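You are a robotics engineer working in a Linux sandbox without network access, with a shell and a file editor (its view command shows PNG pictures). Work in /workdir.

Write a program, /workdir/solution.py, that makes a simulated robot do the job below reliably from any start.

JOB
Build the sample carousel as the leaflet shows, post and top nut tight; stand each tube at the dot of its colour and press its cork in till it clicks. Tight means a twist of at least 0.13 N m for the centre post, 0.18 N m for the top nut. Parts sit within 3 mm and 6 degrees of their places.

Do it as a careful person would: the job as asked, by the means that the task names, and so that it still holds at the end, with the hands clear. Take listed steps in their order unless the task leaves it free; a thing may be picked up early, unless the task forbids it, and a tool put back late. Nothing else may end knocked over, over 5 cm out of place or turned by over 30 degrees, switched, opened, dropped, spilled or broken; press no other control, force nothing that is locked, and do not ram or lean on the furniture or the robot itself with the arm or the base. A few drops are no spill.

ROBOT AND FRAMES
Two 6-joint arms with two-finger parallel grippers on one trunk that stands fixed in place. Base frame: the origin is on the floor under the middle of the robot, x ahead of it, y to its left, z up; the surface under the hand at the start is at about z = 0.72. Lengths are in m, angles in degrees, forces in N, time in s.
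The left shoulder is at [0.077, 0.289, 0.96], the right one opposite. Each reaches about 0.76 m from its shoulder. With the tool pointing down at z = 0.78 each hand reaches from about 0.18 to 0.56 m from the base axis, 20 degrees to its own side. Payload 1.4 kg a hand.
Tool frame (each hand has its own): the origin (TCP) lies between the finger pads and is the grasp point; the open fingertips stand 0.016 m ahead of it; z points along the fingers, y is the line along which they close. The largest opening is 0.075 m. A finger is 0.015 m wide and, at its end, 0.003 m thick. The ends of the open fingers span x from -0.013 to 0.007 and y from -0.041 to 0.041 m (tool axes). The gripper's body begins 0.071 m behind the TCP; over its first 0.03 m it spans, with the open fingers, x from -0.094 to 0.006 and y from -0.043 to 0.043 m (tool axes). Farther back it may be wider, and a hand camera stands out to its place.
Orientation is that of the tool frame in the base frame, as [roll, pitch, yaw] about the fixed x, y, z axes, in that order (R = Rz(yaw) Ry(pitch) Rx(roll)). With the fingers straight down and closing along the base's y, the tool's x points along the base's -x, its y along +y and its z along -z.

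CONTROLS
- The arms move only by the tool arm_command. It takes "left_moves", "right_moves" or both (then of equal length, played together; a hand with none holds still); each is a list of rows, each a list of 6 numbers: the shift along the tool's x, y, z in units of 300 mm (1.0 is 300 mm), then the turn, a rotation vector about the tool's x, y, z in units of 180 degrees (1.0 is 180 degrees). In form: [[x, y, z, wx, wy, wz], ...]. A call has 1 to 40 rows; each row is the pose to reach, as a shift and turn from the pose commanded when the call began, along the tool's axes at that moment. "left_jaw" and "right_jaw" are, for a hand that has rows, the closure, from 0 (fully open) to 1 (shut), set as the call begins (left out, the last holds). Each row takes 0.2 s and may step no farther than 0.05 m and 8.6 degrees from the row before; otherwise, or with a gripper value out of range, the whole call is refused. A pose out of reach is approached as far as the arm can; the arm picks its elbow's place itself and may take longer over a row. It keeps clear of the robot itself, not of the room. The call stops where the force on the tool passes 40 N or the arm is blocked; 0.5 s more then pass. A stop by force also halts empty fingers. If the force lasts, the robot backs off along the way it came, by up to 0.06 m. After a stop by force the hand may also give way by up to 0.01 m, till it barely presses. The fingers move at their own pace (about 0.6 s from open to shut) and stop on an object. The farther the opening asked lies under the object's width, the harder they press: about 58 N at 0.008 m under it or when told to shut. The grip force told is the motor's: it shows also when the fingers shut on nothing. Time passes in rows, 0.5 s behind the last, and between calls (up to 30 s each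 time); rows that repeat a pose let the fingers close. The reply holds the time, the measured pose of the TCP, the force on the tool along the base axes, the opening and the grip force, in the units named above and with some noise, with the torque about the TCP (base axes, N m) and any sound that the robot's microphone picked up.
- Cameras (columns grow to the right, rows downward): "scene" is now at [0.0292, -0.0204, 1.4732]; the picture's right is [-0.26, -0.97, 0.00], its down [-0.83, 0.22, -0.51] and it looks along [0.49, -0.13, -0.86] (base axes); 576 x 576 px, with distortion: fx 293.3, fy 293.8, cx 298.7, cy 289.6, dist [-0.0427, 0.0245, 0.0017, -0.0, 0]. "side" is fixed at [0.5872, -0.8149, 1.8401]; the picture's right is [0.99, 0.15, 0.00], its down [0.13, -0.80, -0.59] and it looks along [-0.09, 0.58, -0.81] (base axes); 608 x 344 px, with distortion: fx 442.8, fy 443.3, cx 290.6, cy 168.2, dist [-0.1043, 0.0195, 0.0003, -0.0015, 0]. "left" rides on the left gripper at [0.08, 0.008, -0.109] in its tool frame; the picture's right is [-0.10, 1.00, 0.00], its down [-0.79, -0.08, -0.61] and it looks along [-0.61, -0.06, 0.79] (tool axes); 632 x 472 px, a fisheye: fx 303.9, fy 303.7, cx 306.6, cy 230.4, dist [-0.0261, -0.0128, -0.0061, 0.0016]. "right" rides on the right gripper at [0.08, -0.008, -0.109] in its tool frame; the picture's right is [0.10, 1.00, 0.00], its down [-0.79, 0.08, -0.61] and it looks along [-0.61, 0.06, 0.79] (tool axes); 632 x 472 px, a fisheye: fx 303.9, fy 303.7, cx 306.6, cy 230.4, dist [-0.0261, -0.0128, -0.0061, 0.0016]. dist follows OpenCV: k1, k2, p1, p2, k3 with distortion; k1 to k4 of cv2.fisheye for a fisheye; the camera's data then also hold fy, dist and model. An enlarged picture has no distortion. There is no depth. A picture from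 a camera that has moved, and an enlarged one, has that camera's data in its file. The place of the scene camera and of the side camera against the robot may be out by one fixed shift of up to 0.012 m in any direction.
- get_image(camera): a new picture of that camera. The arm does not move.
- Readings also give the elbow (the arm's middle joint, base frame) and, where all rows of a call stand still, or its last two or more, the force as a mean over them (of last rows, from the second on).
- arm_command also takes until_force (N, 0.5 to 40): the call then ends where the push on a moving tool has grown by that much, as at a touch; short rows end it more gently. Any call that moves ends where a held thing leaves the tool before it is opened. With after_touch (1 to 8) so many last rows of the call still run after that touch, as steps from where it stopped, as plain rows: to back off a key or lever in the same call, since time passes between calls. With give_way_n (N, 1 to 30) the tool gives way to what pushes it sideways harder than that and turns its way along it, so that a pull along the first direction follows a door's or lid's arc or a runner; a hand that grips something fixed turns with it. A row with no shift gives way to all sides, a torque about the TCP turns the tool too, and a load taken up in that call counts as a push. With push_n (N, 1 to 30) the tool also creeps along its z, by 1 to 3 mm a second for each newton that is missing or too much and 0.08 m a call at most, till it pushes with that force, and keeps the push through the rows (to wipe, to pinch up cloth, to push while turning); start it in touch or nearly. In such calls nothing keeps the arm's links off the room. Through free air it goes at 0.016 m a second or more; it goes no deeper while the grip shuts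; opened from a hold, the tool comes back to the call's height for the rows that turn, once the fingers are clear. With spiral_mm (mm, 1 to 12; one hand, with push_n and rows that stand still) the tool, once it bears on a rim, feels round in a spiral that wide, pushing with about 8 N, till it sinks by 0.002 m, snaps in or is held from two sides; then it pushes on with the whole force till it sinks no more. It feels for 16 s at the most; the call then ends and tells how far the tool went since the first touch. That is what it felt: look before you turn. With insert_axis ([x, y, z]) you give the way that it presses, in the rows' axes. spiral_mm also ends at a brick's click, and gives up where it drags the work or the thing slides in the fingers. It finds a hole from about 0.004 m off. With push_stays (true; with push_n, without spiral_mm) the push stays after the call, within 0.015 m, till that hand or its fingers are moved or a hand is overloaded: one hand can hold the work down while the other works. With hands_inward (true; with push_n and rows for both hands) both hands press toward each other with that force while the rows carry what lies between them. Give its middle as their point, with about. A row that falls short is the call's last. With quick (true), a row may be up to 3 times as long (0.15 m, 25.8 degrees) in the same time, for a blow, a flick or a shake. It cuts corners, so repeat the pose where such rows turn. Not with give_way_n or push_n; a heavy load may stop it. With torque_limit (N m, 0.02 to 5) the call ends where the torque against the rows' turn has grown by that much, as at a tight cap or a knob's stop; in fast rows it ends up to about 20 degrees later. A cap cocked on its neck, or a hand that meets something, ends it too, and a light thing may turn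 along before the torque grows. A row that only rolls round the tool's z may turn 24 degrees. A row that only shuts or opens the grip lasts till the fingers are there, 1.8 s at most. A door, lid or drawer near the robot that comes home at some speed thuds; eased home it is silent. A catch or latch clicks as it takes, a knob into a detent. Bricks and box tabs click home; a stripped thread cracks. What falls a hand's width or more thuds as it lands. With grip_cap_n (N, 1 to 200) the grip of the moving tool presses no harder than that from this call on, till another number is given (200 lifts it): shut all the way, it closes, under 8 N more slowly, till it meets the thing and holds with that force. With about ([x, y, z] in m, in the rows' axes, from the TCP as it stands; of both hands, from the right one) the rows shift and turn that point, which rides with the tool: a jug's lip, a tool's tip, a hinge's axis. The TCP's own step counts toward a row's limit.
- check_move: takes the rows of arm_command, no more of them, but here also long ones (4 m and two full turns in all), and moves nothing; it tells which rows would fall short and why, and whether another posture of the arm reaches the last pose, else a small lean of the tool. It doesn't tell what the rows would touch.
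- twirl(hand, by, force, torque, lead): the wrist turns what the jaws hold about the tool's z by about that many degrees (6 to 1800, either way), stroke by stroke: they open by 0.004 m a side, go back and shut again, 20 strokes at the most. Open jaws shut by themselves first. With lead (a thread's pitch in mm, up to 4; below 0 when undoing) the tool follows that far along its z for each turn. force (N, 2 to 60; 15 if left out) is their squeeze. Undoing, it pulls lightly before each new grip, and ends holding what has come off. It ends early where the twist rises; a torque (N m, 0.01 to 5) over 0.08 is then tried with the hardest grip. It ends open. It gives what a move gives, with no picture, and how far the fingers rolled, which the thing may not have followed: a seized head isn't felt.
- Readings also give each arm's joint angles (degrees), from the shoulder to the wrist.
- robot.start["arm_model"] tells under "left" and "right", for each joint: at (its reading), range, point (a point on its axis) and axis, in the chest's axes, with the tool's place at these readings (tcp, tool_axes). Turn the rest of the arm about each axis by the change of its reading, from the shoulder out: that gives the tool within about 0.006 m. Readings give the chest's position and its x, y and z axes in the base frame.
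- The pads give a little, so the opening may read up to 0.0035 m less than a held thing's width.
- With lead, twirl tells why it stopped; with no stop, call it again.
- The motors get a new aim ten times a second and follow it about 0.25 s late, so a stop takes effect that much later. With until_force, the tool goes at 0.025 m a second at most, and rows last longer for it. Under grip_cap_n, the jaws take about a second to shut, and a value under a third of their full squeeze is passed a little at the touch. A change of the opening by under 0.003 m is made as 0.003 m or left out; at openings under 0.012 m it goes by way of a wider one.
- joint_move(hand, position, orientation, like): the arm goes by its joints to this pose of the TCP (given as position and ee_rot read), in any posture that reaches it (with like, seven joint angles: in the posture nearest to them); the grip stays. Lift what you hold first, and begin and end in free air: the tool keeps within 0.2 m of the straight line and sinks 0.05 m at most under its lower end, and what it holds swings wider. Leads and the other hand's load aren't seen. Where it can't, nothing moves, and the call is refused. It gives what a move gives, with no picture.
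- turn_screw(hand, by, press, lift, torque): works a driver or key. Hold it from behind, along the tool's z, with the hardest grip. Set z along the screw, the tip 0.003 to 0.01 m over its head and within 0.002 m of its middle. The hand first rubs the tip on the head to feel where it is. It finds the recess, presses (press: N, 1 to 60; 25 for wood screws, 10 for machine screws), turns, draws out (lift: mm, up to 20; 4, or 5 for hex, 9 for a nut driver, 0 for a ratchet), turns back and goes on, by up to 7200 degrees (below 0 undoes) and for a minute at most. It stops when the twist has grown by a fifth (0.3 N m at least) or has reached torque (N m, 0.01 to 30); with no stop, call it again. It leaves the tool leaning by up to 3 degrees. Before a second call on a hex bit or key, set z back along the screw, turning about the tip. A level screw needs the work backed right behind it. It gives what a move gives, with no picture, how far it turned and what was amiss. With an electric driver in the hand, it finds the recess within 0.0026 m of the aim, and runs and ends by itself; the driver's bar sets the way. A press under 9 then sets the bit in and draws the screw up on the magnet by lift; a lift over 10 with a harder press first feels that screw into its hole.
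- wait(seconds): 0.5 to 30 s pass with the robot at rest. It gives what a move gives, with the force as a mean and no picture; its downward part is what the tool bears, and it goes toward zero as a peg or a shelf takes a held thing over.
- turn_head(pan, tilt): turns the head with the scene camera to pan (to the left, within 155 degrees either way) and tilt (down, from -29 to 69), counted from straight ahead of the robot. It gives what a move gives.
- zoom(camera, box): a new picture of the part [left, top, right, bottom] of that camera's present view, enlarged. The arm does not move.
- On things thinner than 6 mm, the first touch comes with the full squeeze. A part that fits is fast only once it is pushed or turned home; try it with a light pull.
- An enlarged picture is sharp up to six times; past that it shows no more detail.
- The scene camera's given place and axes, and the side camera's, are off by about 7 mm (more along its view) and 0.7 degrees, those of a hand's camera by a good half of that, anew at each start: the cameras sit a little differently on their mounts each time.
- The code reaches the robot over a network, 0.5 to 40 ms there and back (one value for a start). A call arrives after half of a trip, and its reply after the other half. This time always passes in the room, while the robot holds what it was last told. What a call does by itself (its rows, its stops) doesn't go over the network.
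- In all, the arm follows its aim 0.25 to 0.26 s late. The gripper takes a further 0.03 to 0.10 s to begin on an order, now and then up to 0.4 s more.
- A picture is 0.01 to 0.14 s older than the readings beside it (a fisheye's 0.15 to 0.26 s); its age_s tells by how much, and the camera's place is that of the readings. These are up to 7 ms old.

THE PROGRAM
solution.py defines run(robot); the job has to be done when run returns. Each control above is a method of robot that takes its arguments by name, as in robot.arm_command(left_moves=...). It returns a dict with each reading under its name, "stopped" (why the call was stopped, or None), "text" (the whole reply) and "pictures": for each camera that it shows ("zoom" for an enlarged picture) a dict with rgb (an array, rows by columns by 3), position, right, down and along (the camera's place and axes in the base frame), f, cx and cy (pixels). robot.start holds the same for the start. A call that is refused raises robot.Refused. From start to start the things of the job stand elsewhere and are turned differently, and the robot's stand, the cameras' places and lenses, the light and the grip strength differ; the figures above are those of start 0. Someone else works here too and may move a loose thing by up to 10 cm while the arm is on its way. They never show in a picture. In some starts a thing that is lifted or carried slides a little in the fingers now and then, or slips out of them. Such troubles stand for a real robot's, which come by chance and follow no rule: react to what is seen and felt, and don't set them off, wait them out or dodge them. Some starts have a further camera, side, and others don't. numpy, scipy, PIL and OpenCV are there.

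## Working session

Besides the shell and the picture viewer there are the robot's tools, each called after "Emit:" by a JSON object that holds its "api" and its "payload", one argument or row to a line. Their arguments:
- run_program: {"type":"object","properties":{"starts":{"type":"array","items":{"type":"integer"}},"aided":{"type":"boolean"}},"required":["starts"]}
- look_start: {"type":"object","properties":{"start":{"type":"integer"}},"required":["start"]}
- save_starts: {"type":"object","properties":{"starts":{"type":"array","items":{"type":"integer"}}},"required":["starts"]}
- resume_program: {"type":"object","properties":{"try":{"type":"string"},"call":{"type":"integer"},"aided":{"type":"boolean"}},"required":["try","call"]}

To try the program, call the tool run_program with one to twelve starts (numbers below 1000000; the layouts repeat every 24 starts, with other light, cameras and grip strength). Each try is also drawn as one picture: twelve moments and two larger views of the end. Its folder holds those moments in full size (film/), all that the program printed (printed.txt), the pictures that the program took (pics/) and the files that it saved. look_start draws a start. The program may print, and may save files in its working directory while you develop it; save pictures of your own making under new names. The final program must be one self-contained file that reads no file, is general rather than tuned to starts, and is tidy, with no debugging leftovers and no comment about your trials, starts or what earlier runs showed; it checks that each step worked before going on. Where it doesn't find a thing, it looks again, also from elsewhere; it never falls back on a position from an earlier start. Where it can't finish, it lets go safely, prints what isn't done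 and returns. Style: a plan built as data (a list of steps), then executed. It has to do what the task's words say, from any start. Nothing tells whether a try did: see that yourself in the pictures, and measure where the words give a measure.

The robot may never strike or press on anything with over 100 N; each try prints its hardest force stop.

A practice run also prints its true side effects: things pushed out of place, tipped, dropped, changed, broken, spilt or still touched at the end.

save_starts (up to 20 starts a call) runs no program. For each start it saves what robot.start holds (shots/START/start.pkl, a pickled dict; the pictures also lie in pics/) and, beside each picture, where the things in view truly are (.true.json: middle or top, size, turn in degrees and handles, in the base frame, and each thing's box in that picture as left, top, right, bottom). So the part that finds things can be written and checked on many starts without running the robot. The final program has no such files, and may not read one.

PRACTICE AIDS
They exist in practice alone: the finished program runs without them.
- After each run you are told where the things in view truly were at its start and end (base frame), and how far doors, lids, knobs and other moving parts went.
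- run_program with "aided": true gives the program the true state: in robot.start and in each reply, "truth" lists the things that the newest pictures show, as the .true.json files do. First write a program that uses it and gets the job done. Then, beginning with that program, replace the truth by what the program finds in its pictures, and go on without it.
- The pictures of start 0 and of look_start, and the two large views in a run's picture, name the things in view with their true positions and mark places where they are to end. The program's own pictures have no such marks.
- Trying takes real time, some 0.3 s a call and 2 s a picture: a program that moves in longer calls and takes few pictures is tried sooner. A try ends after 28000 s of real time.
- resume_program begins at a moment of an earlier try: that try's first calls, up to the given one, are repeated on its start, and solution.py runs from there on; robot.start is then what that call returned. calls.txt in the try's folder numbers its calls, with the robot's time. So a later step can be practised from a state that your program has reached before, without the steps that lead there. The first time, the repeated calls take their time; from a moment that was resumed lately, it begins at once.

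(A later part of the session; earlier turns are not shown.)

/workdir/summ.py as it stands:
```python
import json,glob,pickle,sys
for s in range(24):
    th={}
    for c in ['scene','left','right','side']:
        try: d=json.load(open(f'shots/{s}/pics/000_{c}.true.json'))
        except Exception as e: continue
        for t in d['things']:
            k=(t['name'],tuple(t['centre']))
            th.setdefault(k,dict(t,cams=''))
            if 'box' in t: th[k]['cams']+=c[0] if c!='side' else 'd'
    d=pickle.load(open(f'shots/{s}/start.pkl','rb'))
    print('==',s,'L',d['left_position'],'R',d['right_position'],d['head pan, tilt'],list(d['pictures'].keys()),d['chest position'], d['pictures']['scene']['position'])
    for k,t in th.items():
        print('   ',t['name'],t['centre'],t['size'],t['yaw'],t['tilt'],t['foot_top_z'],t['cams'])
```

```bash
cd /workdir; python3 -c "
import pickle
d=pickle.load(open('shots/2/start.pkl','rb'))
print(d['text']); print(d.keys())
"; sed -i "s/d\['head pan, tilt'\]/d.get('head pan, tilt')/; s/d\['chest position'\]/d.get('chest position')/" summ.py; python3 summ.py | grep -v -e 'cork' -e ' tube \[' 
```

```text
time_s: 0.0
left_position: [0.3011, 0.1444, 1.0136]
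left_ee_rot: [179.9, 0.0, -180.0]
left_force: [0.0, 0.0, -0.8]
left_torque: [-0.01, -0.01, 0.0]
left_width: 0.0749
left_grasp_force: 0.2
left_joint angles: [28.6, 12.1, 0.0, 83.5, 84.5, 90.1, 28.6]
left_elbow: [0.1258, 0.2639, 1.2181]
right_position: [0.3674, -0.1436, 0.9394]
right_ee_rot: [179.9, -0.2, 179.9]
right_force: [-0.7, 0.8, 0.4]
right_torque: [0.03, -0.01, -0.02]
right_width: 0.0749
right_grasp_force: 0.0
right_joint angles: [24.0, 25.5, 0.0, 82.5, 72.1, 89.8, 24.0]
right_elbow: [0.1821, -0.2461, 1.198]
chest position: [-0.0, -0.0001, 0.96]
chest axes: [[1.0, -0.0004, 0.0], [0.0004, 1.0, 0.0], [0.0, 0.0, 1.0]]
dict_keys(['stopped', 'text', 'time_s', 'left_position', 'left_ee_rot', 'left_force', 'left_torque', 'left_width', 'left_grasp_force', 'left_joint angles', 'left_elbow', 'right_position', 'right_ee_rot', 'right_force', 'right_torque', 'right_width', 'right_grasp_force', 'right_joint angles', 'right_elbow', 'chest position', 'chest axes', 'pictures', 'arm_model'])
== 0 L [0.3127, 0.1126, 0.9397] R [0.2876, -0.1688, 1.0247] [-15.2, 59.2] ['scene', 'right', 'left', 'side'] [-0.0001, -0.0, 0.9599] [ 0.0292 -0.0204  1.4732]
    carousel base [0.472, -0.131, 0.736] [0.18, 0.18, 0.032] -135.0 0 [0.72, 0.752] slrd
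    tube disc [0.252, -0.338, 0.729] [0.144, 0.144, 0.018] -111.0 0 [0.72, 0.738] slrd
    centre post [0.429, -0.287, 0.731] [0.022, 0.022, 0.077] -93.0 90 [0.72, 0.742] slrd
    top nut [0.368, -0.043, 0.737] [0.03, 0.03, 0.034] 107.0 0 [0.72, 0.754] slrd
== 1 L [0.3338, 0.2612, 0.995] R [0.2713, -0.03, 0.9404] [-0.1, 62.0] ['scene', 'right', 'left', 'side'] [0.0001, -0.0, 0.96] [ 2.7800e-02 -1.0000e-04  1.4694e+00]
    carousel base [0.494, 0.028, 0.736] [0.18, 0.18, 0.032] -46.0 0 [0.72, 0.752] slrd
    tube disc [0.28, -0.166, 0.729] [0.144, 0.144, 0.018] -117.0 0 [0.72, 0.738] slrd
    centre post [0.385, 0.111, 0.731] [0.022, 0.022, 0.077] -112.0 90 [0.72, 0.742] slrd
    top nut [0.393, -0.077, 0.737] [0.03, 0.03, 0.034] 129.0 0 [0.72, 0.754] slrd
== 2 L [0.3011, 0.1444, 1.0136] R [0.3674, -0.1436, 0.9394] None ['scene', 'right', 'left', 'side'] [-0.0, -0.0001, 0.96] [ 0.8363 -0.2383  2.0492]
    carousel base [0.525, -0.05, 0.736] [0.18, 0.18, 0.032] -90.0 0 [0.72, 0.752] slrd
    tube disc [0.513, -0.352, 0.729] [0.144, 0.144, 0.018] -100.0 0 [0.72, 0.738] slrd
    centre post [0.455, -0.204, 0.731] [0.022, 0.022, 0.077] 148.0 90 [0.72, 0.742] slrd
    top nut [0.546, -0.211, 0.737] [0.03, 0.03, 0.034] 136.0 0 [0.72, 0.754] slrd
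== 3 L [0.2952, 0.1574, 0.9792] R [0.3228, -0.0891, 0.9397] None ['scene', 'right', 'left', 'side'] [-0.0, 0.0002, 0.9601] [ 0.6982 -0.161   2.0714]
    carousel base [0.475, 0.0, 0.736] [0.18, 0.18, 0.032] -90.0 0 [0.72, 0.752] slrd
    tube disc [0.445, -0.307, 0.729] [0.144, 0.144, 0.018] -85.0 0 [0.72, 0.738] slrd
    centre post [0.5, -0.156, 0.731] [0.022, 0.022, 0.077] -128.0 90 [0.72, 0.742] slrd
    top nut [0.429, -0.168, 0.737] [0.03, 0.03, 0.034] 13.0 0 [0.72, 0.754] slrd
== 4 L [0.3178, 0.2319, 0.9911] R [0.3209, -0.0886, 0.9396] [-16.9, 68.8] ['scene', 'right', 'left', 'side'] [0.0002, 0.0, 0.96] [ 0.0145 -0.0184  1.4614]
    carousel base [0.45, -0.01, 0.736] [0.18, 0.18, 0.032] -135.0 0 [0.72, 0.752] slrd
    tube disc [0.234, -0.207, 0.729] [0.144, 0.144, 0.018] -141.0 0 [0.72, 0.738] slrd
    centre post [0.371, -0.174, 0.731] [0.022, 0.022, 0.077] -86.0 90 [0.72, 0.742] slrd
    top nut [0.299, -0.076, 0.737] [0.03, 0.03, 0.034] -161.0 0 [0.72, 0.754] slrd
== 5 L [0.2845, 0.4296, 1.0161] R [0.2889, -0.1679, 0.9988] None ['scene', 'right', 'left', 'side'] [0.0, 0.0, 0.96] [0.0439 0.2323 1.7529]
    carousel base [0.442, -0.159, 0.736] [0.18, 0.18, 0.032] -135.0 0 [0.72, 0.752] slrd
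    tube disc [0.232, -0.363, 0.729] [0.144, 0.144, 0.018] -140.0 0 [0.72, 0.738] slr
    centre post [0.359, -0.292, 0.731] [0.022, 0.022, 0.077] -130.0 90 [0.72, 0.742] slr
    top nut [0.32, -0.253, 0.737] [0.03, 0.03, 0.034] -69.0 0 [0.72, 0.754] slr
== 6 L [0.2891, 0.1682, 0.9959] R [0.3041, -0.1364, 1.004] None ['scene', 'right', 'left', 'side'] [0.0, 0.0001, 0.9599] [ 0.7617 -0.0949  2.0406]
    carousel base [0.425, -0.05, 0.736] [0.18, 0.18, 0.032] -90.0 0 [0.72, 0.752] slrd
    tube disc [0.425, -0.336, 0.729] [0.144, 0.144, 0.018] -101.0 0 [0.72, 0.738] slrd
    centre post [0.475, -0.195, 0.731] [0.022, 0.022, 0.077] -22.0 90 [0.72, 0.742] slrd
    top nut [0.289, -0.119, 0.737] [0.03, 0.03, 0.034] -80.0 0 [0.72, 0.754] slrd
== 7 L [0.3495, 0.1864, 0.9401] R [0.3061, -0.1323, 1.0056] None ['scene', 'right', 'left', 'side'] [0.0001, -0.0001, 0.9599] [ 0.1093 -0.0788  1.7847]
    carousel base [0.425, -0.05, 0.736] [0.18, 0.18, 0.032] -90.0 0 [0.72, 0.752] slrd
    tube disc [0.403, -0.34, 0.729] [0.144, 0.144, 0.018] -76.0 0 [0.72, 0.738] slrd
    centre post [0.425, -0.2, 0.731] [0.022, 0.022, 0.077] -62.0 90 [0.72, 0.742] lrd
    top nut [0.365, -0.211, 0.737] [0.03, 0.03, 0.034] -73.0 0 [0.72, 0.754] slrd
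== 8 L [0.3427, 0.1927, 0.9392] R [0.3213, -0.0893, 0.9397] [-13.0, 57.7] ['scene', 'right', 'left', 'side'] [-0.0001, -0.0001, 0.9599] [ 0.032  -0.018   1.4753]
    carousel base [0.477, -0.053, 0.736] [0.18, 0.18, 0.032] -135.0 0 [0.72, 0.752] slrd
    tube disc [0.238, -0.262, 0.729] [0.144, 0.144, 0.018] -143.0 0 [0.72, 0.738] slrd
    centre post [0.407, -0.17, 0.731] [0.022, 0.022, 0.077] 98.0 90 [0.72, 0.742] slrd
    top nut [0.314, -0.114, 0.737] [0.03, 0.03, 0.034] 140.0 0 [0.72, 0.754] slrd
== 9 L [0.2531, 0.3036, 1.0056] R [0.272, 0.0128, 0.939] None ['scene', 'right', 'left', 'side'] [0.0001, 0.0001, 0.9601] [0.5585 0.1046 2.1284]
    carousel base [0.375, 0.15, 0.736] [0.18, 0.18, 0.032] -90.0 0 [0.72, 0.752] slrd
    tube disc [0.372, -0.122, 0.729] [0.144, 0.144, 0.018] -94.0 0 [0.72, 0.738] slrd
    centre post [0.436, 0.011, 0.731] [0.022, 0.022, 0.077] -139.0 90 [0.72, 0.742] slrd
    top nut [0.336, 0.023, 0.737] [0.03, 0.03, 0.034] -91.0 0 [0.72, 0.754] slrd
== 10 L [0.3396, 0.1988, 0.9395] R [0.3046, -0.1356, 0.995] None ['scene', 'right', 'left', 'side'] [-0.0, 0.0001, 0.9599] [ 0.5142 -0.111   1.7465]
    carousel base [0.525, -0.05, 0.736] [0.18, 0.18, 0.032] -90.0 0 [0.72, 0.752] slrd
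    tube disc [0.502, -0.351, 0.729] [0.144, 0.144, 0.018] -89.0 0 [0.72, 0.738] slrd
    centre post [0.599, -0.179, 0.758] [0.022, 0.022, 0.077] -83.0 0 [0.72, 0.797] slrd
    top nut [0.503, -0.212, 0.737] [0.03, 0.03, 0.034] 140.0 0 [0.72, 0.754] slrd
== 11 L [0.2755, 0.442, 0.9883] R [0.3568, -0.1698, 0.9397] None ['scene', 'right', 'left', 'side'] [0.0, 0.0001, 0.9601] [0.0098 0.1103 1.7722]
    carousel base [0.467, -0.135, 0.736] [0.18, 0.18, 0.032] -134.0 0 [0.72, 0.752] slrd
    tube disc [0.273, -0.301, 0.729] [0.144, 0.144, 0.018] -136.0 0 [0.72, 0.738] slr
    centre post [0.364, -0.224, 0.731] [0.022, 0.022, 0.077] -69.0 90 [0.72, 0.742] slr
    top nut [0.409, 0.014, 0.737] [0.03, 0.03, 0.034] 30.0 0 [0.72, 0.754] slrd
== 12 L [0.2962, 0.155, 1.0041] R [0.26, -0.0804, 1.0017] [-7.0, 63.1] ['scene', 'right', 'left', 'side'] [-0.0001, -0.0, 0.9601] [ 0.0256 -0.0088  1.4681]
    carousel base [0.475, -0.048, 0.736] [0.18, 0.18, 0.032] -134.0 0 [0.72, 0.752] slrd
    tube disc [0.254, -0.249, 0.729] [0.144, 0.144, 0.018] -151.0 0 [0.72, 0.738] slrd
    centre post [0.4, -0.195, 0.731] [0.022, 0.022, 0.077] 143.0 90 [0.72, 0.742] lrd
    top nut [0.335, -0.092, 0.737] [0.03, 0.03, 0.034] -76.0 0 [0.72, 0.754] slrd
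== 13 L [0.3399, 0.2027, 0.94] R [0.3582, -0.1612, 0.9396] None ['scene', 'right', 'left', 'side'] [-0.0, 0.0, 0.9602] [ 0.5861 -0.0032  1.7777]
    carousel base [0.525, -0.05, 0.736] [0.18, 0.18, 0.032] -90.0 0 [0.72, 0.752] slrd
    tube disc [0.534, -0.309, 0.729] [0.144, 0.144, 0.018] -89.0 0 [0.72, 0.738] slrd
    centre post [0.512, -0.179, 0.731] [0.022, 0.022, 0.077] -180.0 90 [0.718, 0.744] slrd
    top nut [0.385, -0.123, 0.737] [0.03, 0.03, 0.034] -54.0 0 [0.72, 0.754] slrd
== 14 L [0.3424, 0.191, 0.9399] R [0.2591, -0.0833, 1.0068] None ['scene', 'right', 'left', 'side'] [0.0001, -0.0, 0.9601] [ 0.7713 -0.0472  2.0525]
    carousel base [0.475, 0.0, 0.736] [0.18, 0.18, 0.032] -90.0 0 [0.72, 0.752] slrd
    tube disc [0.452, -0.308, 0.729] [0.144, 0.144, 0.018] -101.0 0 [0.72, 0.738] slrd
    centre post [0.492, -0.145, 0.731] [0.022, 0.022, 0.077] 145.0 90 [0.72, 0.742] slrd
    top nut [0.406, -0.157, 0.737] [0.03, 0.03, 0.034] 174.0 0 [0.72, 0.754] slrd
== 15 L [0.31, 0.1246, 1.0041] R [0.2662, -0.0652, 0.9973] None ['scene', 'right', 'left', 'side'] [0.0001, -0.0001, 0.9599] [ 0.5813 -0.1406  1.7787]
    carousel base [0.525, -0.05, 0.736] [0.18, 0.18, 0.032] -90.0 0 [0.72, 0.752] slrd
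    tube disc [0.516, -0.366, 0.729] [0.144, 0.144, 0.018] -75.0 0 [0.72, 0.738] slrd
    centre post [0.566, -0.207, 0.758] [0.022, 0.022, 0.077] -77.0 0 [0.72, 0.797] sld
    top nut [0.504, -0.215, 0.737] [0.03, 0.03, 0.034] -99.0 0 [0.72, 0.754] sld
== 16 L [0.3148, 0.239, 1.0087] R [0.271, -0.0369, 0.9775] [-0.1, 63.4] ['scene', 'right', 'left', 'side'] [-0.0, -0.0001, 0.96] [ 2.5700e-02 -1.0000e-04  1.4678e+00]
    carousel base [0.477, 0.018, 0.736] [0.18, 0.18, 0.032] -135.0 0 [0.72, 0.752] slrd
    tube disc [0.25, -0.19, 0.729] [0.144, 0.144, 0.018] -120.0 0 [0.72, 0.738] slrd
    centre post [0.367, -0.083, 0.731] [0.022, 0.022, 0.077] -21.0 90 [0.72, 0.742] lrd
    top nut [0.314, -0.023, 0.737] [0.03, 0.03, 0.034] -154.0 0 [0.72, 0.754] slrd
== 17 L [0.2721, 0.4473, 1.0159] R [0.2823, -0.1784, 1.0094] None ['scene', 'right', 'left', 'side'] [-0.0001, 0.0003, 0.96] [0.3077 0.1839 1.8249]
    carousel base [0.477, -0.124, 0.736] [0.18, 0.18, 0.032] -135.0 0 [0.72, 0.752] slrd
    tube disc [0.249, -0.329, 0.729] [0.144, 0.144, 0.018] -148.0 0 [0.72, 0.738] slrd
    centre post [0.412, -0.257, 0.731] [0.022, 0.022, 0.077] -97.0 90 [0.72, 0.742] slrd
    top nut [0.44, 0.096, 0.737] [0.03, 0.03, 0.034] 96.0 0 [0.72, 0.754] slrd
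== 18 L [0.3482, 0.4983, 0.9393] R [0.3853, -0.2199, 0.9388] None ['scene', 'right', 'left', 'side'] [-0.0001, 0.0, 0.9602] [0.1217 0.284  1.7731]
    carousel base [0.477, -0.124, 0.736] [0.18, 0.18, 0.032] -135.0 0 [0.72, 0.752] slrd
    tube disc [0.27, -0.329, 0.729] [0.144, 0.144, 0.018] -121.0 0 [0.72, 0.738] srd
    centre post [0.421, -0.242, 0.758] [0.022, 0.022, 0.077] -140.0 0 [0.72, 0.797] slrd
    top nut [0.35, -0.219, 0.737] [0.03, 0.03, 0.034] -149.0 0 [0.72, 0.754] slrd
== 19 L [0.2776, 0.1849, 1.0099] R [0.3666, -0.1398, 0.94] [-7.8, 62.4] ['scene', 'right', 'left', 'side'] [-0.0002, 0.0001, 0.96] [ 0.0265 -0.0099  1.469 ]
    carousel base [0.474, -0.04, 0.736] [0.18, 0.18, 0.032] -135.0 0 [0.72, 0.752] slrd
    tube disc [0.257, -0.249, 0.729] [0.144, 0.144, 0.018] -144.0 0 [0.72, 0.738] slrd
    centre post [0.369, -0.113, 0.731] [0.022, 0.022, 0.077] -38.0 90 [0.72, 0.742] slrd
    top nut [0.399, -0.181, 0.737] [0.03, 0.03, 0.034] -13.0 0 [0.72, 0.754] slrd
== 20 L [0.361, 0.162, 0.9393] R [0.3099, -0.1178, 0.9698] None ['scene', 'right', 'left', 'side'] [0.0002, -0.0001, 0.96] [ 0.6963 -0.1079  1.7328]
    carousel base [0.518, -0.023, 0.736] [0.18, 0.18, 0.032] -94.0 0 [0.72, 0.752] slrd
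    tube disc [0.508, -0.348, 0.729] [0.144, 0.144, 0.018] -110.0 0 [0.72, 0.738] slrd
    centre post [0.371, -0.174, 0.731] [0.022, 0.022, 0.077] 112.0 90 [0.72, 0.742] slrd
    top nut [0.513, -0.216, 0.737] [0.03, 0.03, 0.034] -65.0 0 [0.72, 0.754] slrd
== 21 L [0.2915, 0.1646, 0.9823] R [0.3119, -0.1136, 0.997] None ['scene', 'right', 'left', 'side'] [0.0001, 0.0, 0.9599] [0.6158 0.0615 2.1401]
    carousel base [0.525, -0.05, 0.736] [0.18, 0.18, 0.032] -90.0 0 [0.72, 0.752] slrd
    tube disc [0.498, -0.327, 0.729] [0.144, 0.144, 0.018] -95.0 0 [0.72, 0.738] slrd
    centre post [0.462, -0.185, 0.731] [0.022, 0.022, 0.077] -96.0 90 [0.72, 0.742] slrd
    top nut [0.59, -0.219, 0.737] [0.03, 0.03, 0.034] -175.0 0 [0.72, 0.754] slrd
== 22 L [0.3101, 0.1192, 0.9824] R [0.3193, -0.0996, 0.9399] None ['scene', 'right', 'left', 'side'] [-0.0001, 0.0001, 0.9601] [ 0.6683 -0.1737  2.0979]
    carousel base [0.525, -0.05, 0.736] [0.18, 0.18, 0.032] -90.0 0 [0.72, 0.752] slrd
    tube disc [0.529, -0.352, 0.729] [0.144, 0.144, 0.018] -101.0 0 [0.72, 0.738] slrd
    centre post [0.511, -0.193, 0.731] [0.022, 0.022, 0.077] 144.0 90 [0.72, 0.742] slrd
    top nut [0.442, -0.206, 0.737] [0.03, 0.03, 0.034] -148.0 0 [0.72, 0.754] slrd
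== 23 L [0.3184, 0.1042, 0.9397] R [0.2974, -0.1503, 1.0183] None ['scene', 'right', 'left', 'side'] [0.0001, -0.0001, 0.9601] [0.6912 0.0227 2.1344]
    carousel base [0.477, -0.124, 0.736] [0.18, 0.18, 0.032] -135.0 0 [0.72, 0.752] slrd
    tube disc [0.288, -0.313, 0.729] [0.144, 0.144, 0.018] -149.0 0 [0.72, 0.738] slrd
    centre post [0.372, -0.041, 0.731] [0.022, 0.022, 0.077] -46.0 90 [0.72, 0.742] slrd
    top nut [0.384, -0.222, 0.737] [0.03, 0.03, 0.034] -33.0 0 [0.72, 0.754] slr
```

```bash
cd /workdir; mkdir -p v; cat > mont.py <<'E'
import sys,cv2,numpy as np
def mont(files,out,cols=3,w=None,labels=None):
    ims=[cv2.imread(f) if isinstance(f,str) else f for f in files]
    if w: ims=[cv2.resize(i,(w,int(i.shape[0]*w/i.shape[1])),interpolation=cv2.INTER_AREA if w<i.shape[1] else cv2.INTER_CUBIC) for i in ims]
    H=max(i.shape[0] for i in ims);W=max(i.shape[1] for i in ims)
    rows=(len(ims)+cols-1)//cols
    o=np.zeros((rows*H,cols*W,3),np.uint8)
    for k,i in enumerate(ims):
        y,x=k//cols*H,k%cols*W
        o[y:y+i.shape[0],x:x+i.shape[1]]=i
        if labels: cv2.putText(o,str(labels[k]),(x+5,y+18),0,0.55,(0,255,255),2)
    cv2.imwrite(out,o)
if __name__=='__main__':
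    mont(sys.argv[4:],sys.argv[1],int(sys.argv[2]),int(sys.argv[3]) or None,[f.split('/')[-1][:-4] for f in sys.argv[4:]])
E
python3 -c "
from mont import *
for a in range(2):
    mont([f'shots/{s}/pics/000_scene.png' for s in range(a*12,a*12+12)],f'v/scene{a}.png',4,500,list(range(a*12,a*12+12)))
"; python3 summ.py | grep -e ==  -e 'cork' -e ' tube \[' | awk '/==/{printf "\n%s %s:",$1,$2; next} {gsub(/ tube/,""); printf " %s%s%s%s",substr($1,1,4),$2,$3,$4; if ($9!=0) printf "T%s",$9}'
```

```text
== 0: mint[0.681,0.015,0.771] cham[0.66,0.073,0.771] hibi[0.717,0.05,0.771] lave[0.555,0.161,0.767] mari[0.762,0.201,0.767] corn[0.646,-0.02,0.771] rose[0.598,0.063,0.767] cork[0.584,0.118,0.733] cork[0.514,0.097,0.733] cork[0.515,0.01,0.733] cork[0.402,0.054,0.733] cork[0.36,-0.232,0.733]
== 1: mint[0.653,0.139,0.771] cham[0.585,0.276,0.767] hibi[0.735,0.159,0.767] lave[0.645,0.263,0.767] mari[0.796,0.283,0.767] corn[0.617,0.104,0.771] rose[0.533,0.22,0.767] cork[0.529,0.315,0.733] cork[0.459,0.233,0.733] cork[0.423,0.185,0.733] cork[0.344,0.164,0.733] cork[0.311,0.061,0.733]
== 2: mint[0.578,0.139,0.771] cham[0.452,0.197,0.767] hibi[0.576,0.189,0.771] lave[0.442,0.308,0.767] mari[0.538,0.355,0.767] corn[0.579,0.089,0.771] rose[0.431,0.108,0.767] cork[0.399,0.237,0.733] cork[0.379,0.117,0.733] cork[0.357,0.034,0.733] cork[0.398,-0.035,0.733] cork[0.38,-0.093,0.733]
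== 3: mint[0.555,0.181,0.767] cham[0.405,0.213,0.767] hibi[0.554,0.249,0.767] lave[0.457,0.285,0.771] mari[0.522,0.384,0.767] corn[0.525,0.125,0.767] rose[0.457,0.185,0.771] cork[0.353,0.269,0.733] cork[0.345,0.181,0.733] cork[0.335,0.124,0.733] cork[0.325,0.053,0.733] cork[0.341,-0.047,0.733]
== 4: mint[0.617,0.104,0.771] cham[0.595,0.161,0.771] hibi[0.653,0.139,0.771] lave[0.527,0.215,0.767] mari[0.738,0.217,0.767] corn[0.582,0.069,0.771] rose[0.462,0.149,0.767] cork[0.462,0.246,0.733] cork[0.424,0.197,0.733] cork[0.348,0.081,0.733] cork[0.29,0.106,0.733] cork[0.293,0.015,0.733]
== 5: mint[0.608,-0.014,0.771] cham[0.508,0.063,0.767] hibi[0.648,0.017,0.771] lave[0.533,0.142,0.767] mari[0.688,0.047,0.771] corn[0.62,-0.091,0.767] rose[0.554,0.016,0.771] cork[0.412,0.076,0.733] cork[0.395,-0.014,0.733] cork[0.334,0.003,0.733] cork[0.354,-0.049,0.733] cork[0.299,-0.077,0.733]
== 6: mint[0.488,0.175,0.771] cham[0.36,0.124,0.767] hibi[0.485,0.225,0.771] lave[0.367,0.311,0.767] mari[0.298,0.297,0.767] corn[0.49,0.125,0.771] rose[0.433,0.147,0.771] cork[0.264,0.238,0.733] cork[0.296,0.09,0.733] cork[0.35,0.076,0.733] cork[0.282,0.002,0.733] cork[0.272,-0.066,0.733]
== 7: mint[0.463,0.16,0.771] cham[0.323,0.224,0.767] hibi[0.501,0.203,0.767] lave[0.381,0.345,0.767] mari[0.439,0.363,0.767] corn[0.463,0.11,0.771] rose[0.301,0.058,0.767] cork[0.265,0.128,0.733] cork[0.349,0.075,0.733] cork[0.262,0.003,0.733] cork[0.299,-0.05,0.733] cork[0.251,-0.138,0.733]
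== 8: mint[0.672,0.036,0.767] cham[0.595,0.191,0.767] hibi[0.708,0.074,0.767] lave[0.566,0.236,0.767] mari[0.738,0.224,0.767] corn[0.617,0.033,0.771] rose[0.595,0.091,0.771] cork[0.449,0.175,0.733] cork[0.509,0.157,0.733] cork[0.419,0.099,0.733] cork[0.355,0.081,0.733] cork[0.301,0.013,0.733]
== 9: mint[0.413,0.36,0.771] cham[0.357,0.385,0.771] hibi[0.413,0.41,0.771] lave[0.347,0.513,0.767] mari[0.288,0.583,0.767] corn[0.413,0.31,0.771] rose[0.357,0.335,0.771] cork[0.286,0.323,0.733] cork[0.297,0.27,0.733] cork[0.209,0.289,0.733] cork[0.241,0.228,0.733] cork[0.248,0.137,0.733]
== 10: mint[0.576,0.162,0.771] cham[0.523,0.193,0.771] hibi[0.581,0.212,0.771] lave[0.454,0.221,0.767] mari[0.587,0.261,0.771] corn[0.593,0.075,0.767] rose[0.517,0.144,0.771] cork[0.359,0.152,0.733] cork[0.44,0.116,0.733] cork[0.367,0.063,0.733] cork[0.356,-0.034,0.733] cork[0.389,-0.136,0.733]
== 11: mint[0.653,-0.002,0.771] cham[0.631,0.055,0.771] hibi[0.728,0.023,0.767] lave[0.544,0.185,0.767] mari[0.651,0.171,0.767] corn[0.617,-0.037,0.771] rose[0.572,0.052,0.767] cork[0.598,0.147,0.733] cork[0.494,0.055,0.733] cork[0.429,0.089,0.733] cork[0.353,-0.017,0.733] cork[0.279,-0.075,0.733]
== 12: mint[0.647,0.035,0.771] cham[0.636,0.181,0.767] hibi[0.682,0.07,0.771] lave[0.665,0.256,0.767] mari[0.753,0.178,0.767] corn[0.612,-0.001,0.771] rose[0.59,0.056,0.771] cork[0.508,0.127,0.733] cork[0.476,0.194,0.733] cork[0.426,0.118,0.733] cork[0.362,0.072,0.733] cork[0.312,-0.013,0.733]
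== 13: mint[0.563,0.16,0.771] cham[0.436,0.245,0.767] hibi[0.563,0.21,0.771] lave[0.518,0.334,0.767] mari[0.583,0.301,0.767] corn[0.541,0.072,0.767] rose[0.436,0.136,0.767] cork[0.33,0.119,0.733] cork[0.39,0.076,0.733] cork[0.359,0.004,0.733] cork[0.39,-0.067,0.733] cork[0.338,-0.055,0.733]
== 14: mint[0.511,0.201,0.771] cham[0.397,0.25,0.767] hibi[0.512,0.251,0.771] lave[0.369,0.335,0.767] mari[0.49,0.358,0.767] corn[0.51,0.151,0.771] rose[0.382,0.163,0.767] cork[0.302,0.204,0.733] cork[0.325,0.147,0.733] cork[0.322,0.065,0.733] cork[0.336,-0.028,0.733] cork[0.347,-0.093,0.733]
== 15: mint[0.579,0.155,0.771] cham[0.41,0.116,0.767] hibi[0.584,0.204,0.771] lave[0.55,0.378,0.767] mari[0.523,0.324,0.767] corn[0.575,0.105,0.771] rose[0.521,0.135,0.771] cork[0.447,0.237,0.733] cork[0.448,0.175,0.733] cork[0.397,0.042,0.733] cork[0.384,-0.05,0.733] cork[0.353,-0.129,0.733]
== 16: mint[0.648,0.132,0.771] cham[0.635,0.192,0.771] hibi[0.688,0.162,0.771] lave[0.711,0.311,0.767] mari[0.68,0.382,0.767] corn[0.607,0.103,0.771] rose[0.532,0.235,0.767] cork[0.551,0.296,0.733] cork[0.447,0.181,0.733] cork[0.392,0.209,0.733] cork[0.368,0.115,0.733] cork[0.323,0.05,0.733]
== 17: mint[0.671,-0.045,0.767] cham[0.579,0.115,0.767] hibi[0.688,0.033,0.771] lave[0.611,0.214,0.767] mari[0.755,0.146,0.767] corn[0.617,-0.037,0.771] rose[0.595,0.02,0.771] cork[0.497,0.121,0.733] cork[0.506,0.035,0.733] cork[0.421,0.039,0.733] cork[0.369,0.013,0.733] cork[0.335,-0.163,0.733]
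== 18: mint[0.696,-0.018,0.767] cham[0.631,0.055,0.771] hibi[0.688,0.033,0.771] lave[0.557,0.117,0.767] mari[0.77,0.154,0.767] corn[0.622,-0.089,0.767] rose[0.595,0.02,0.771] cork[0.505,0.159,0.733] cork[0.501,0.038,0.733] cork[0.429,0.03,0.733] cork[0.381,0.0,0.733] cork[0.299,-0.066,0.733]
== 19: mint[0.653,0.069,0.771] cham[0.588,0.23,0.767] hibi[0.688,0.104,0.771] lave[0.642,0.311,0.767] mari[0.739,0.218,0.767] corn[0.617,0.033,0.771] rose[0.549,0.188,0.767] cork[0.478,0.2,0.733] cork[0.449,0.114,0.733] cork[0.527,0.121,0.733] cork[0.358,0.068,0.733] cork[0.332,-0.006,0.733]
== 20: mint[0.563,0.16,0.771] cham[0.409,0.22,0.767] hibi[0.563,0.21,0.771] lave[0.446,0.327,0.767] mari[0.54,0.334,0.767] corn[0.563,0.11,0.771] rose[0.458,0.166,0.767] cork[0.378,0.145,0.733] cork[0.373,0.088,0.733] cork[0.444,0.116,0.733] cork[0.369,-0.009,0.733] cork[0.341,-0.076,0.733]
== 21: mint[0.563,0.16,0.771] cham[0.507,0.185,0.771] hibi[0.563,0.21,0.771] lave[0.443,0.235,0.767] mari[0.537,0.345,0.767] corn[0.529,0.073,0.767] rose[0.36,0.081,0.767] cork[0.375,0.222,0.733] cork[0.413,0.122,0.733] cork[0.347,0.001,0.733] cork[0.395,-0.052,0.733] cork[0.377,-0.132,0.733]
== 22: mint[0.544,0.134,0.771] cham[0.49,0.162,0.771] hibi[0.547,0.183,0.771] lave[0.385,0.327,0.767] mari[0.554,0.323,0.767] corn[0.54,0.084,0.771] rose[0.486,0.113,0.771] cork[0.424,0.197,0.733] cork[0.405,0.128,0.733] cork[0.388,0.024,0.733] cork[0.332,-0.16,0.733] cork[0.387,-0.067,0.733]
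== 23: mint[0.645,0.0,0.771] cham[0.554,0.169,0.767] hibi[0.681,0.034,0.771] lave[0.649,0.215,0.767] mari[0.78,0.128,0.767] corn[0.609,-0.035,0.771] rose[0.47,0.072,0.767] cork[0.581,0.119,0.733] cork[0.433,0.105,0.733] cork[0.415,-0.006,0.733] cork[0.348,0.021,0.733] cork[0.329,-0.064,0.733]
```

View /workdir/v/scene0.png

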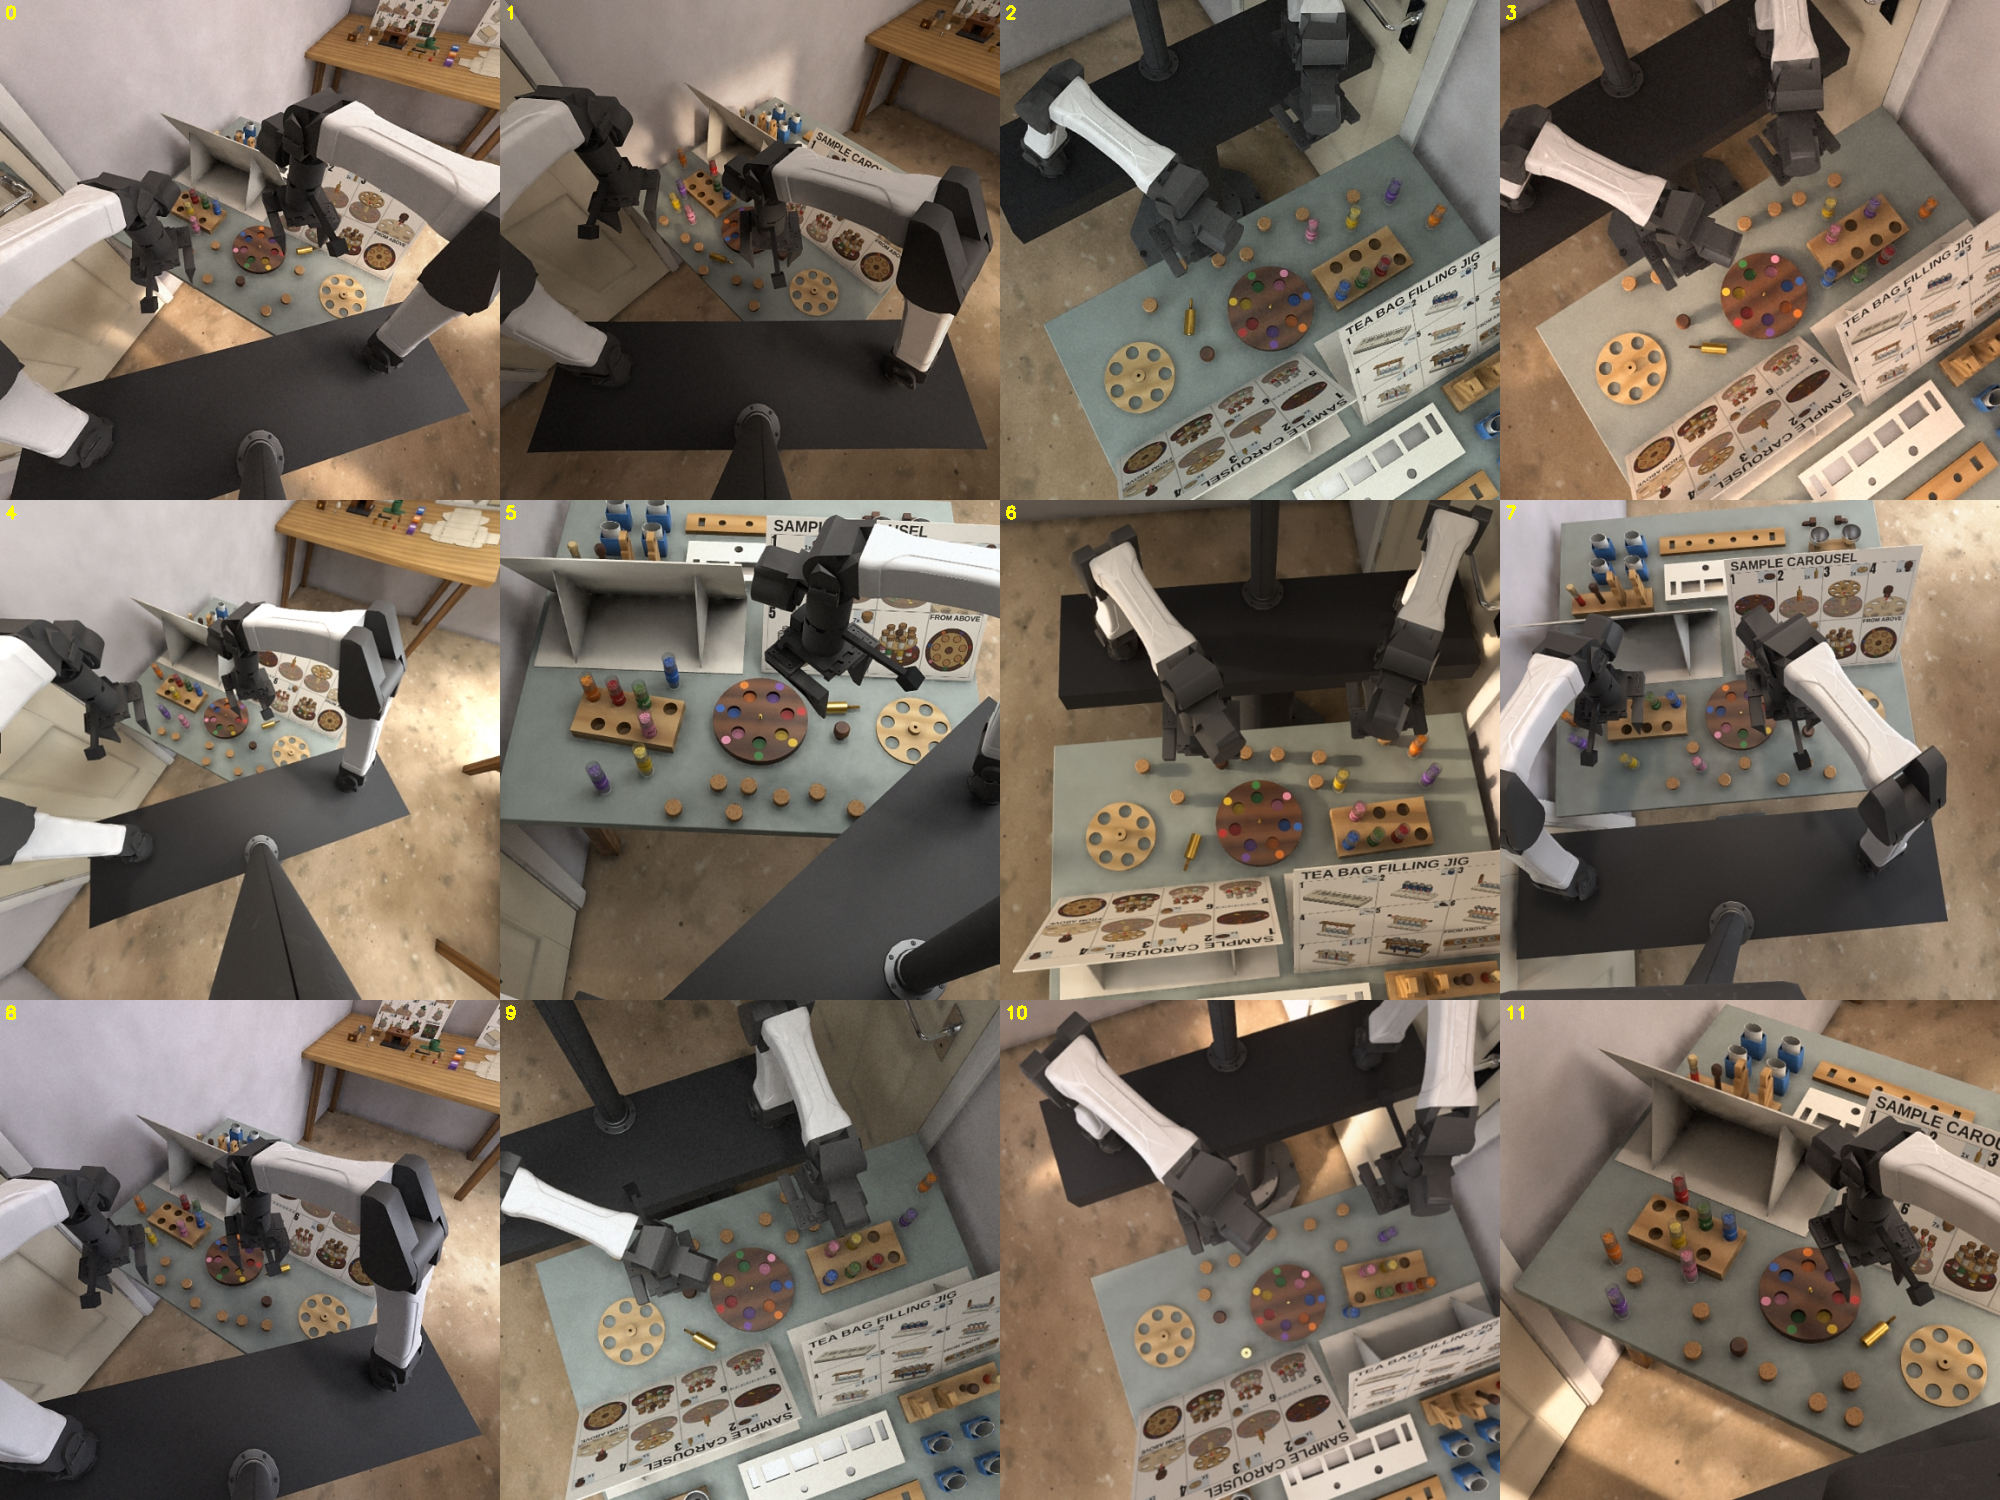

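View /workdir/v/scene1.png

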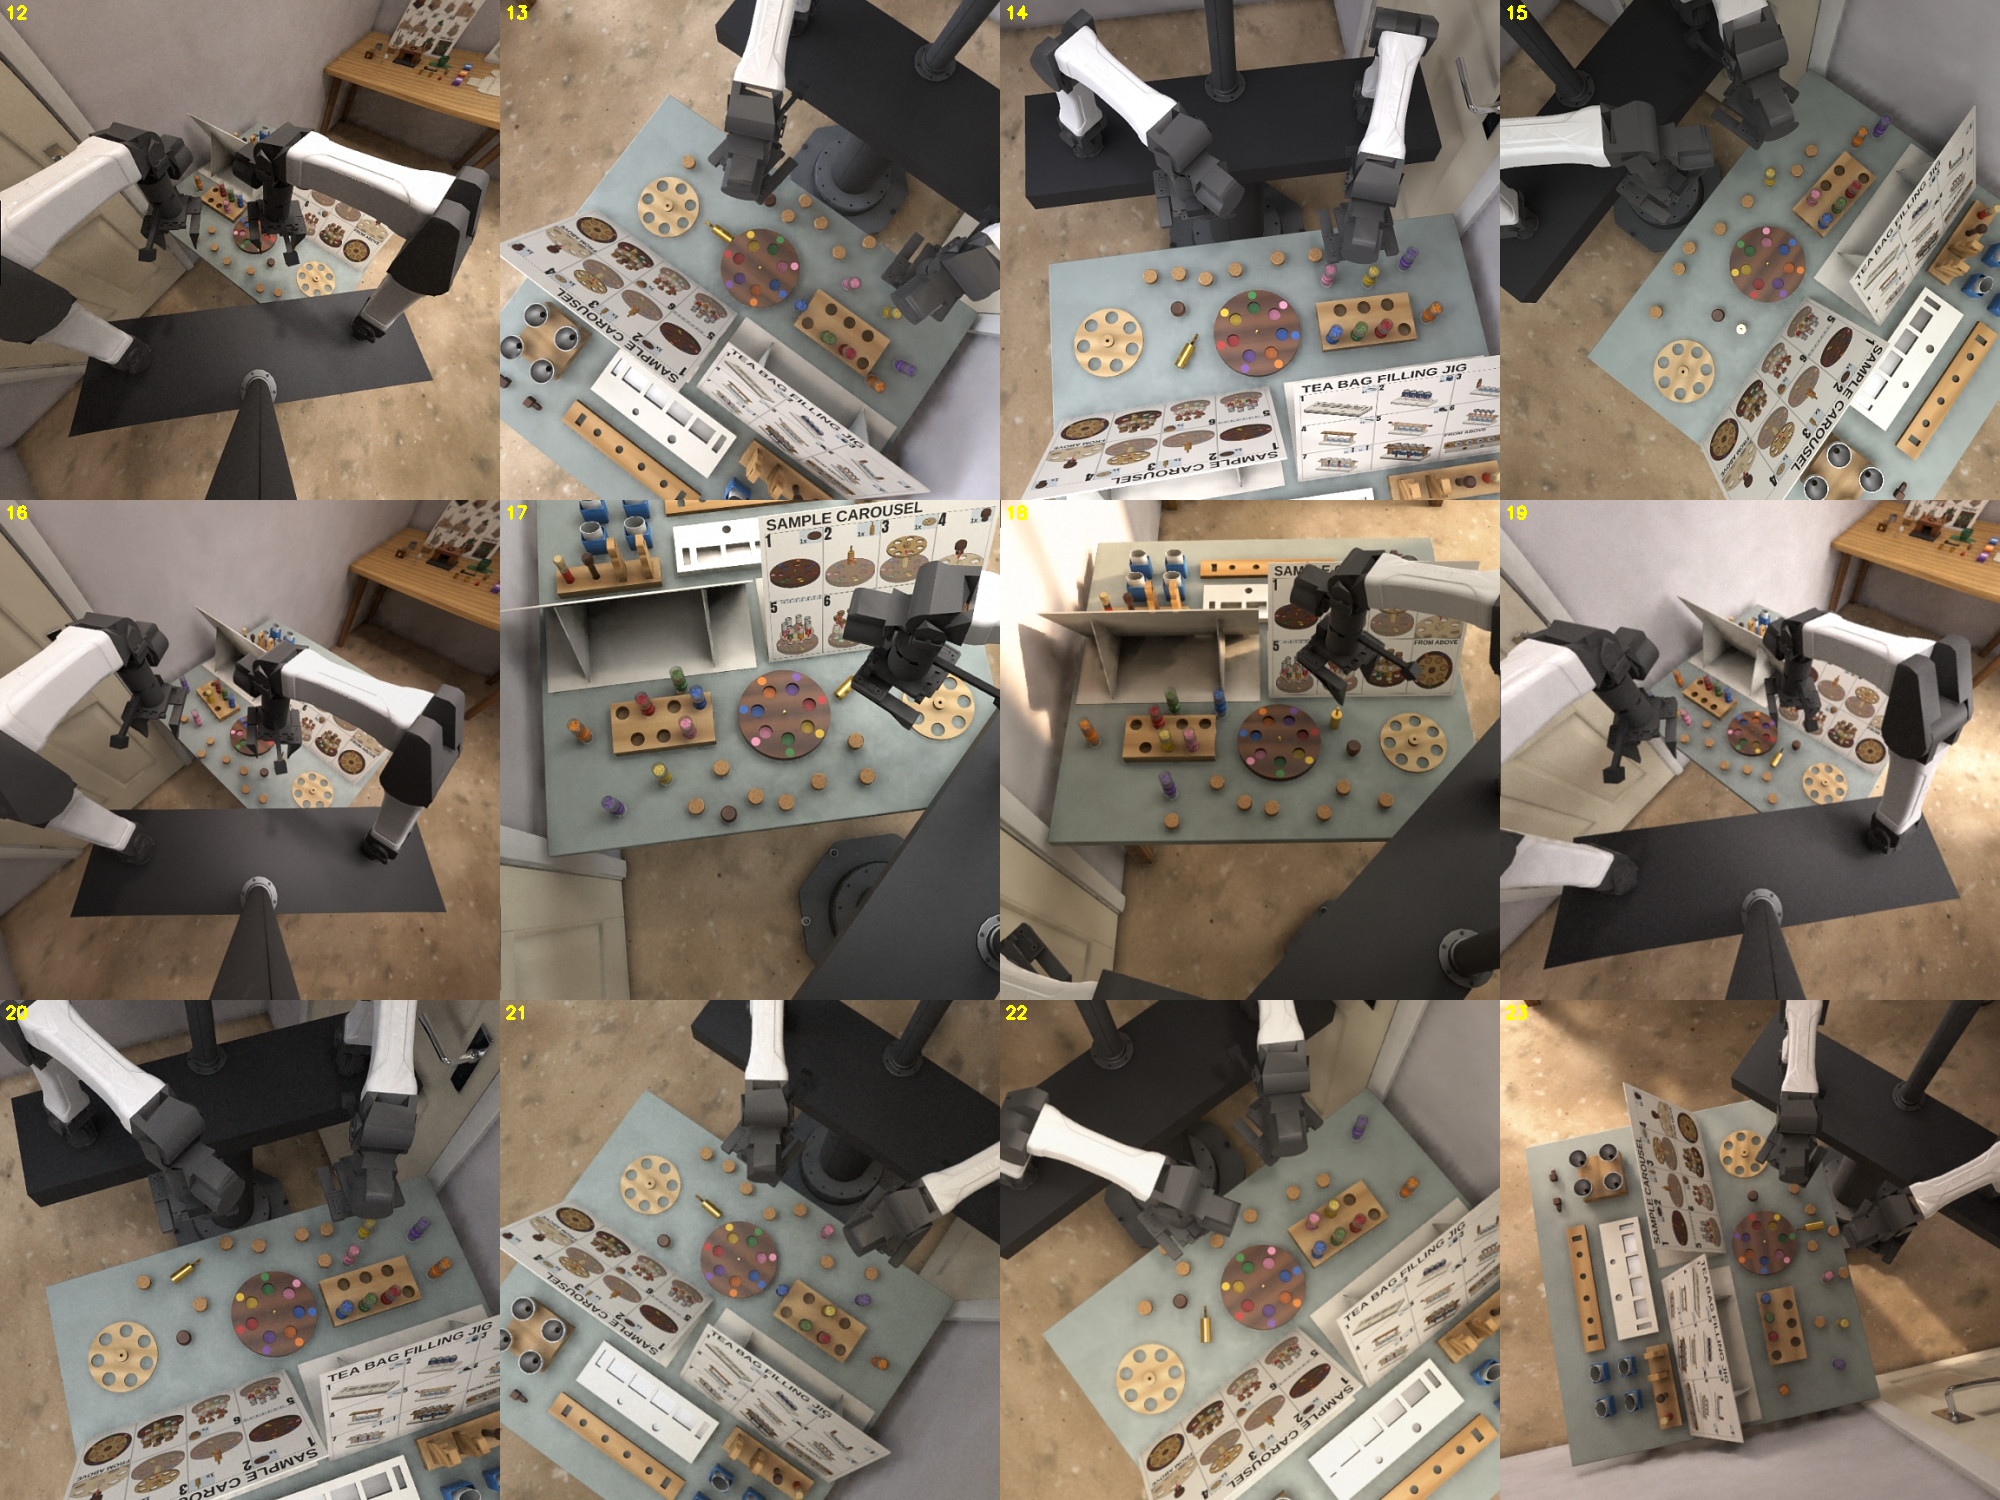

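```bash
cd /workdir; cat > solution.py <<'E'
import numpy as np, cv2
def run(robot):
    print(robot.start.keys())
    for t in robot.start['truth'] if isinstance(robot.start['truth'],list) else [robot.start['truth']]: print(t)
    print([m for m in dir(robot) if not m.startswith('_')])
    for i,b in enumerate([[245,50,505,190],[255,60,385,190],[370,55,500,185],[230,195,330,295],[130,220,230,320],[90,200,190,300]]):
        r=robot.zoom(camera='scene',box=b)
        p=r['pictures']['zoom']
        print({k:(v if k!='rgb' else v.shape) for k,v in p.items()})
        print(r['text'])
E
```

```text
(no output)
```

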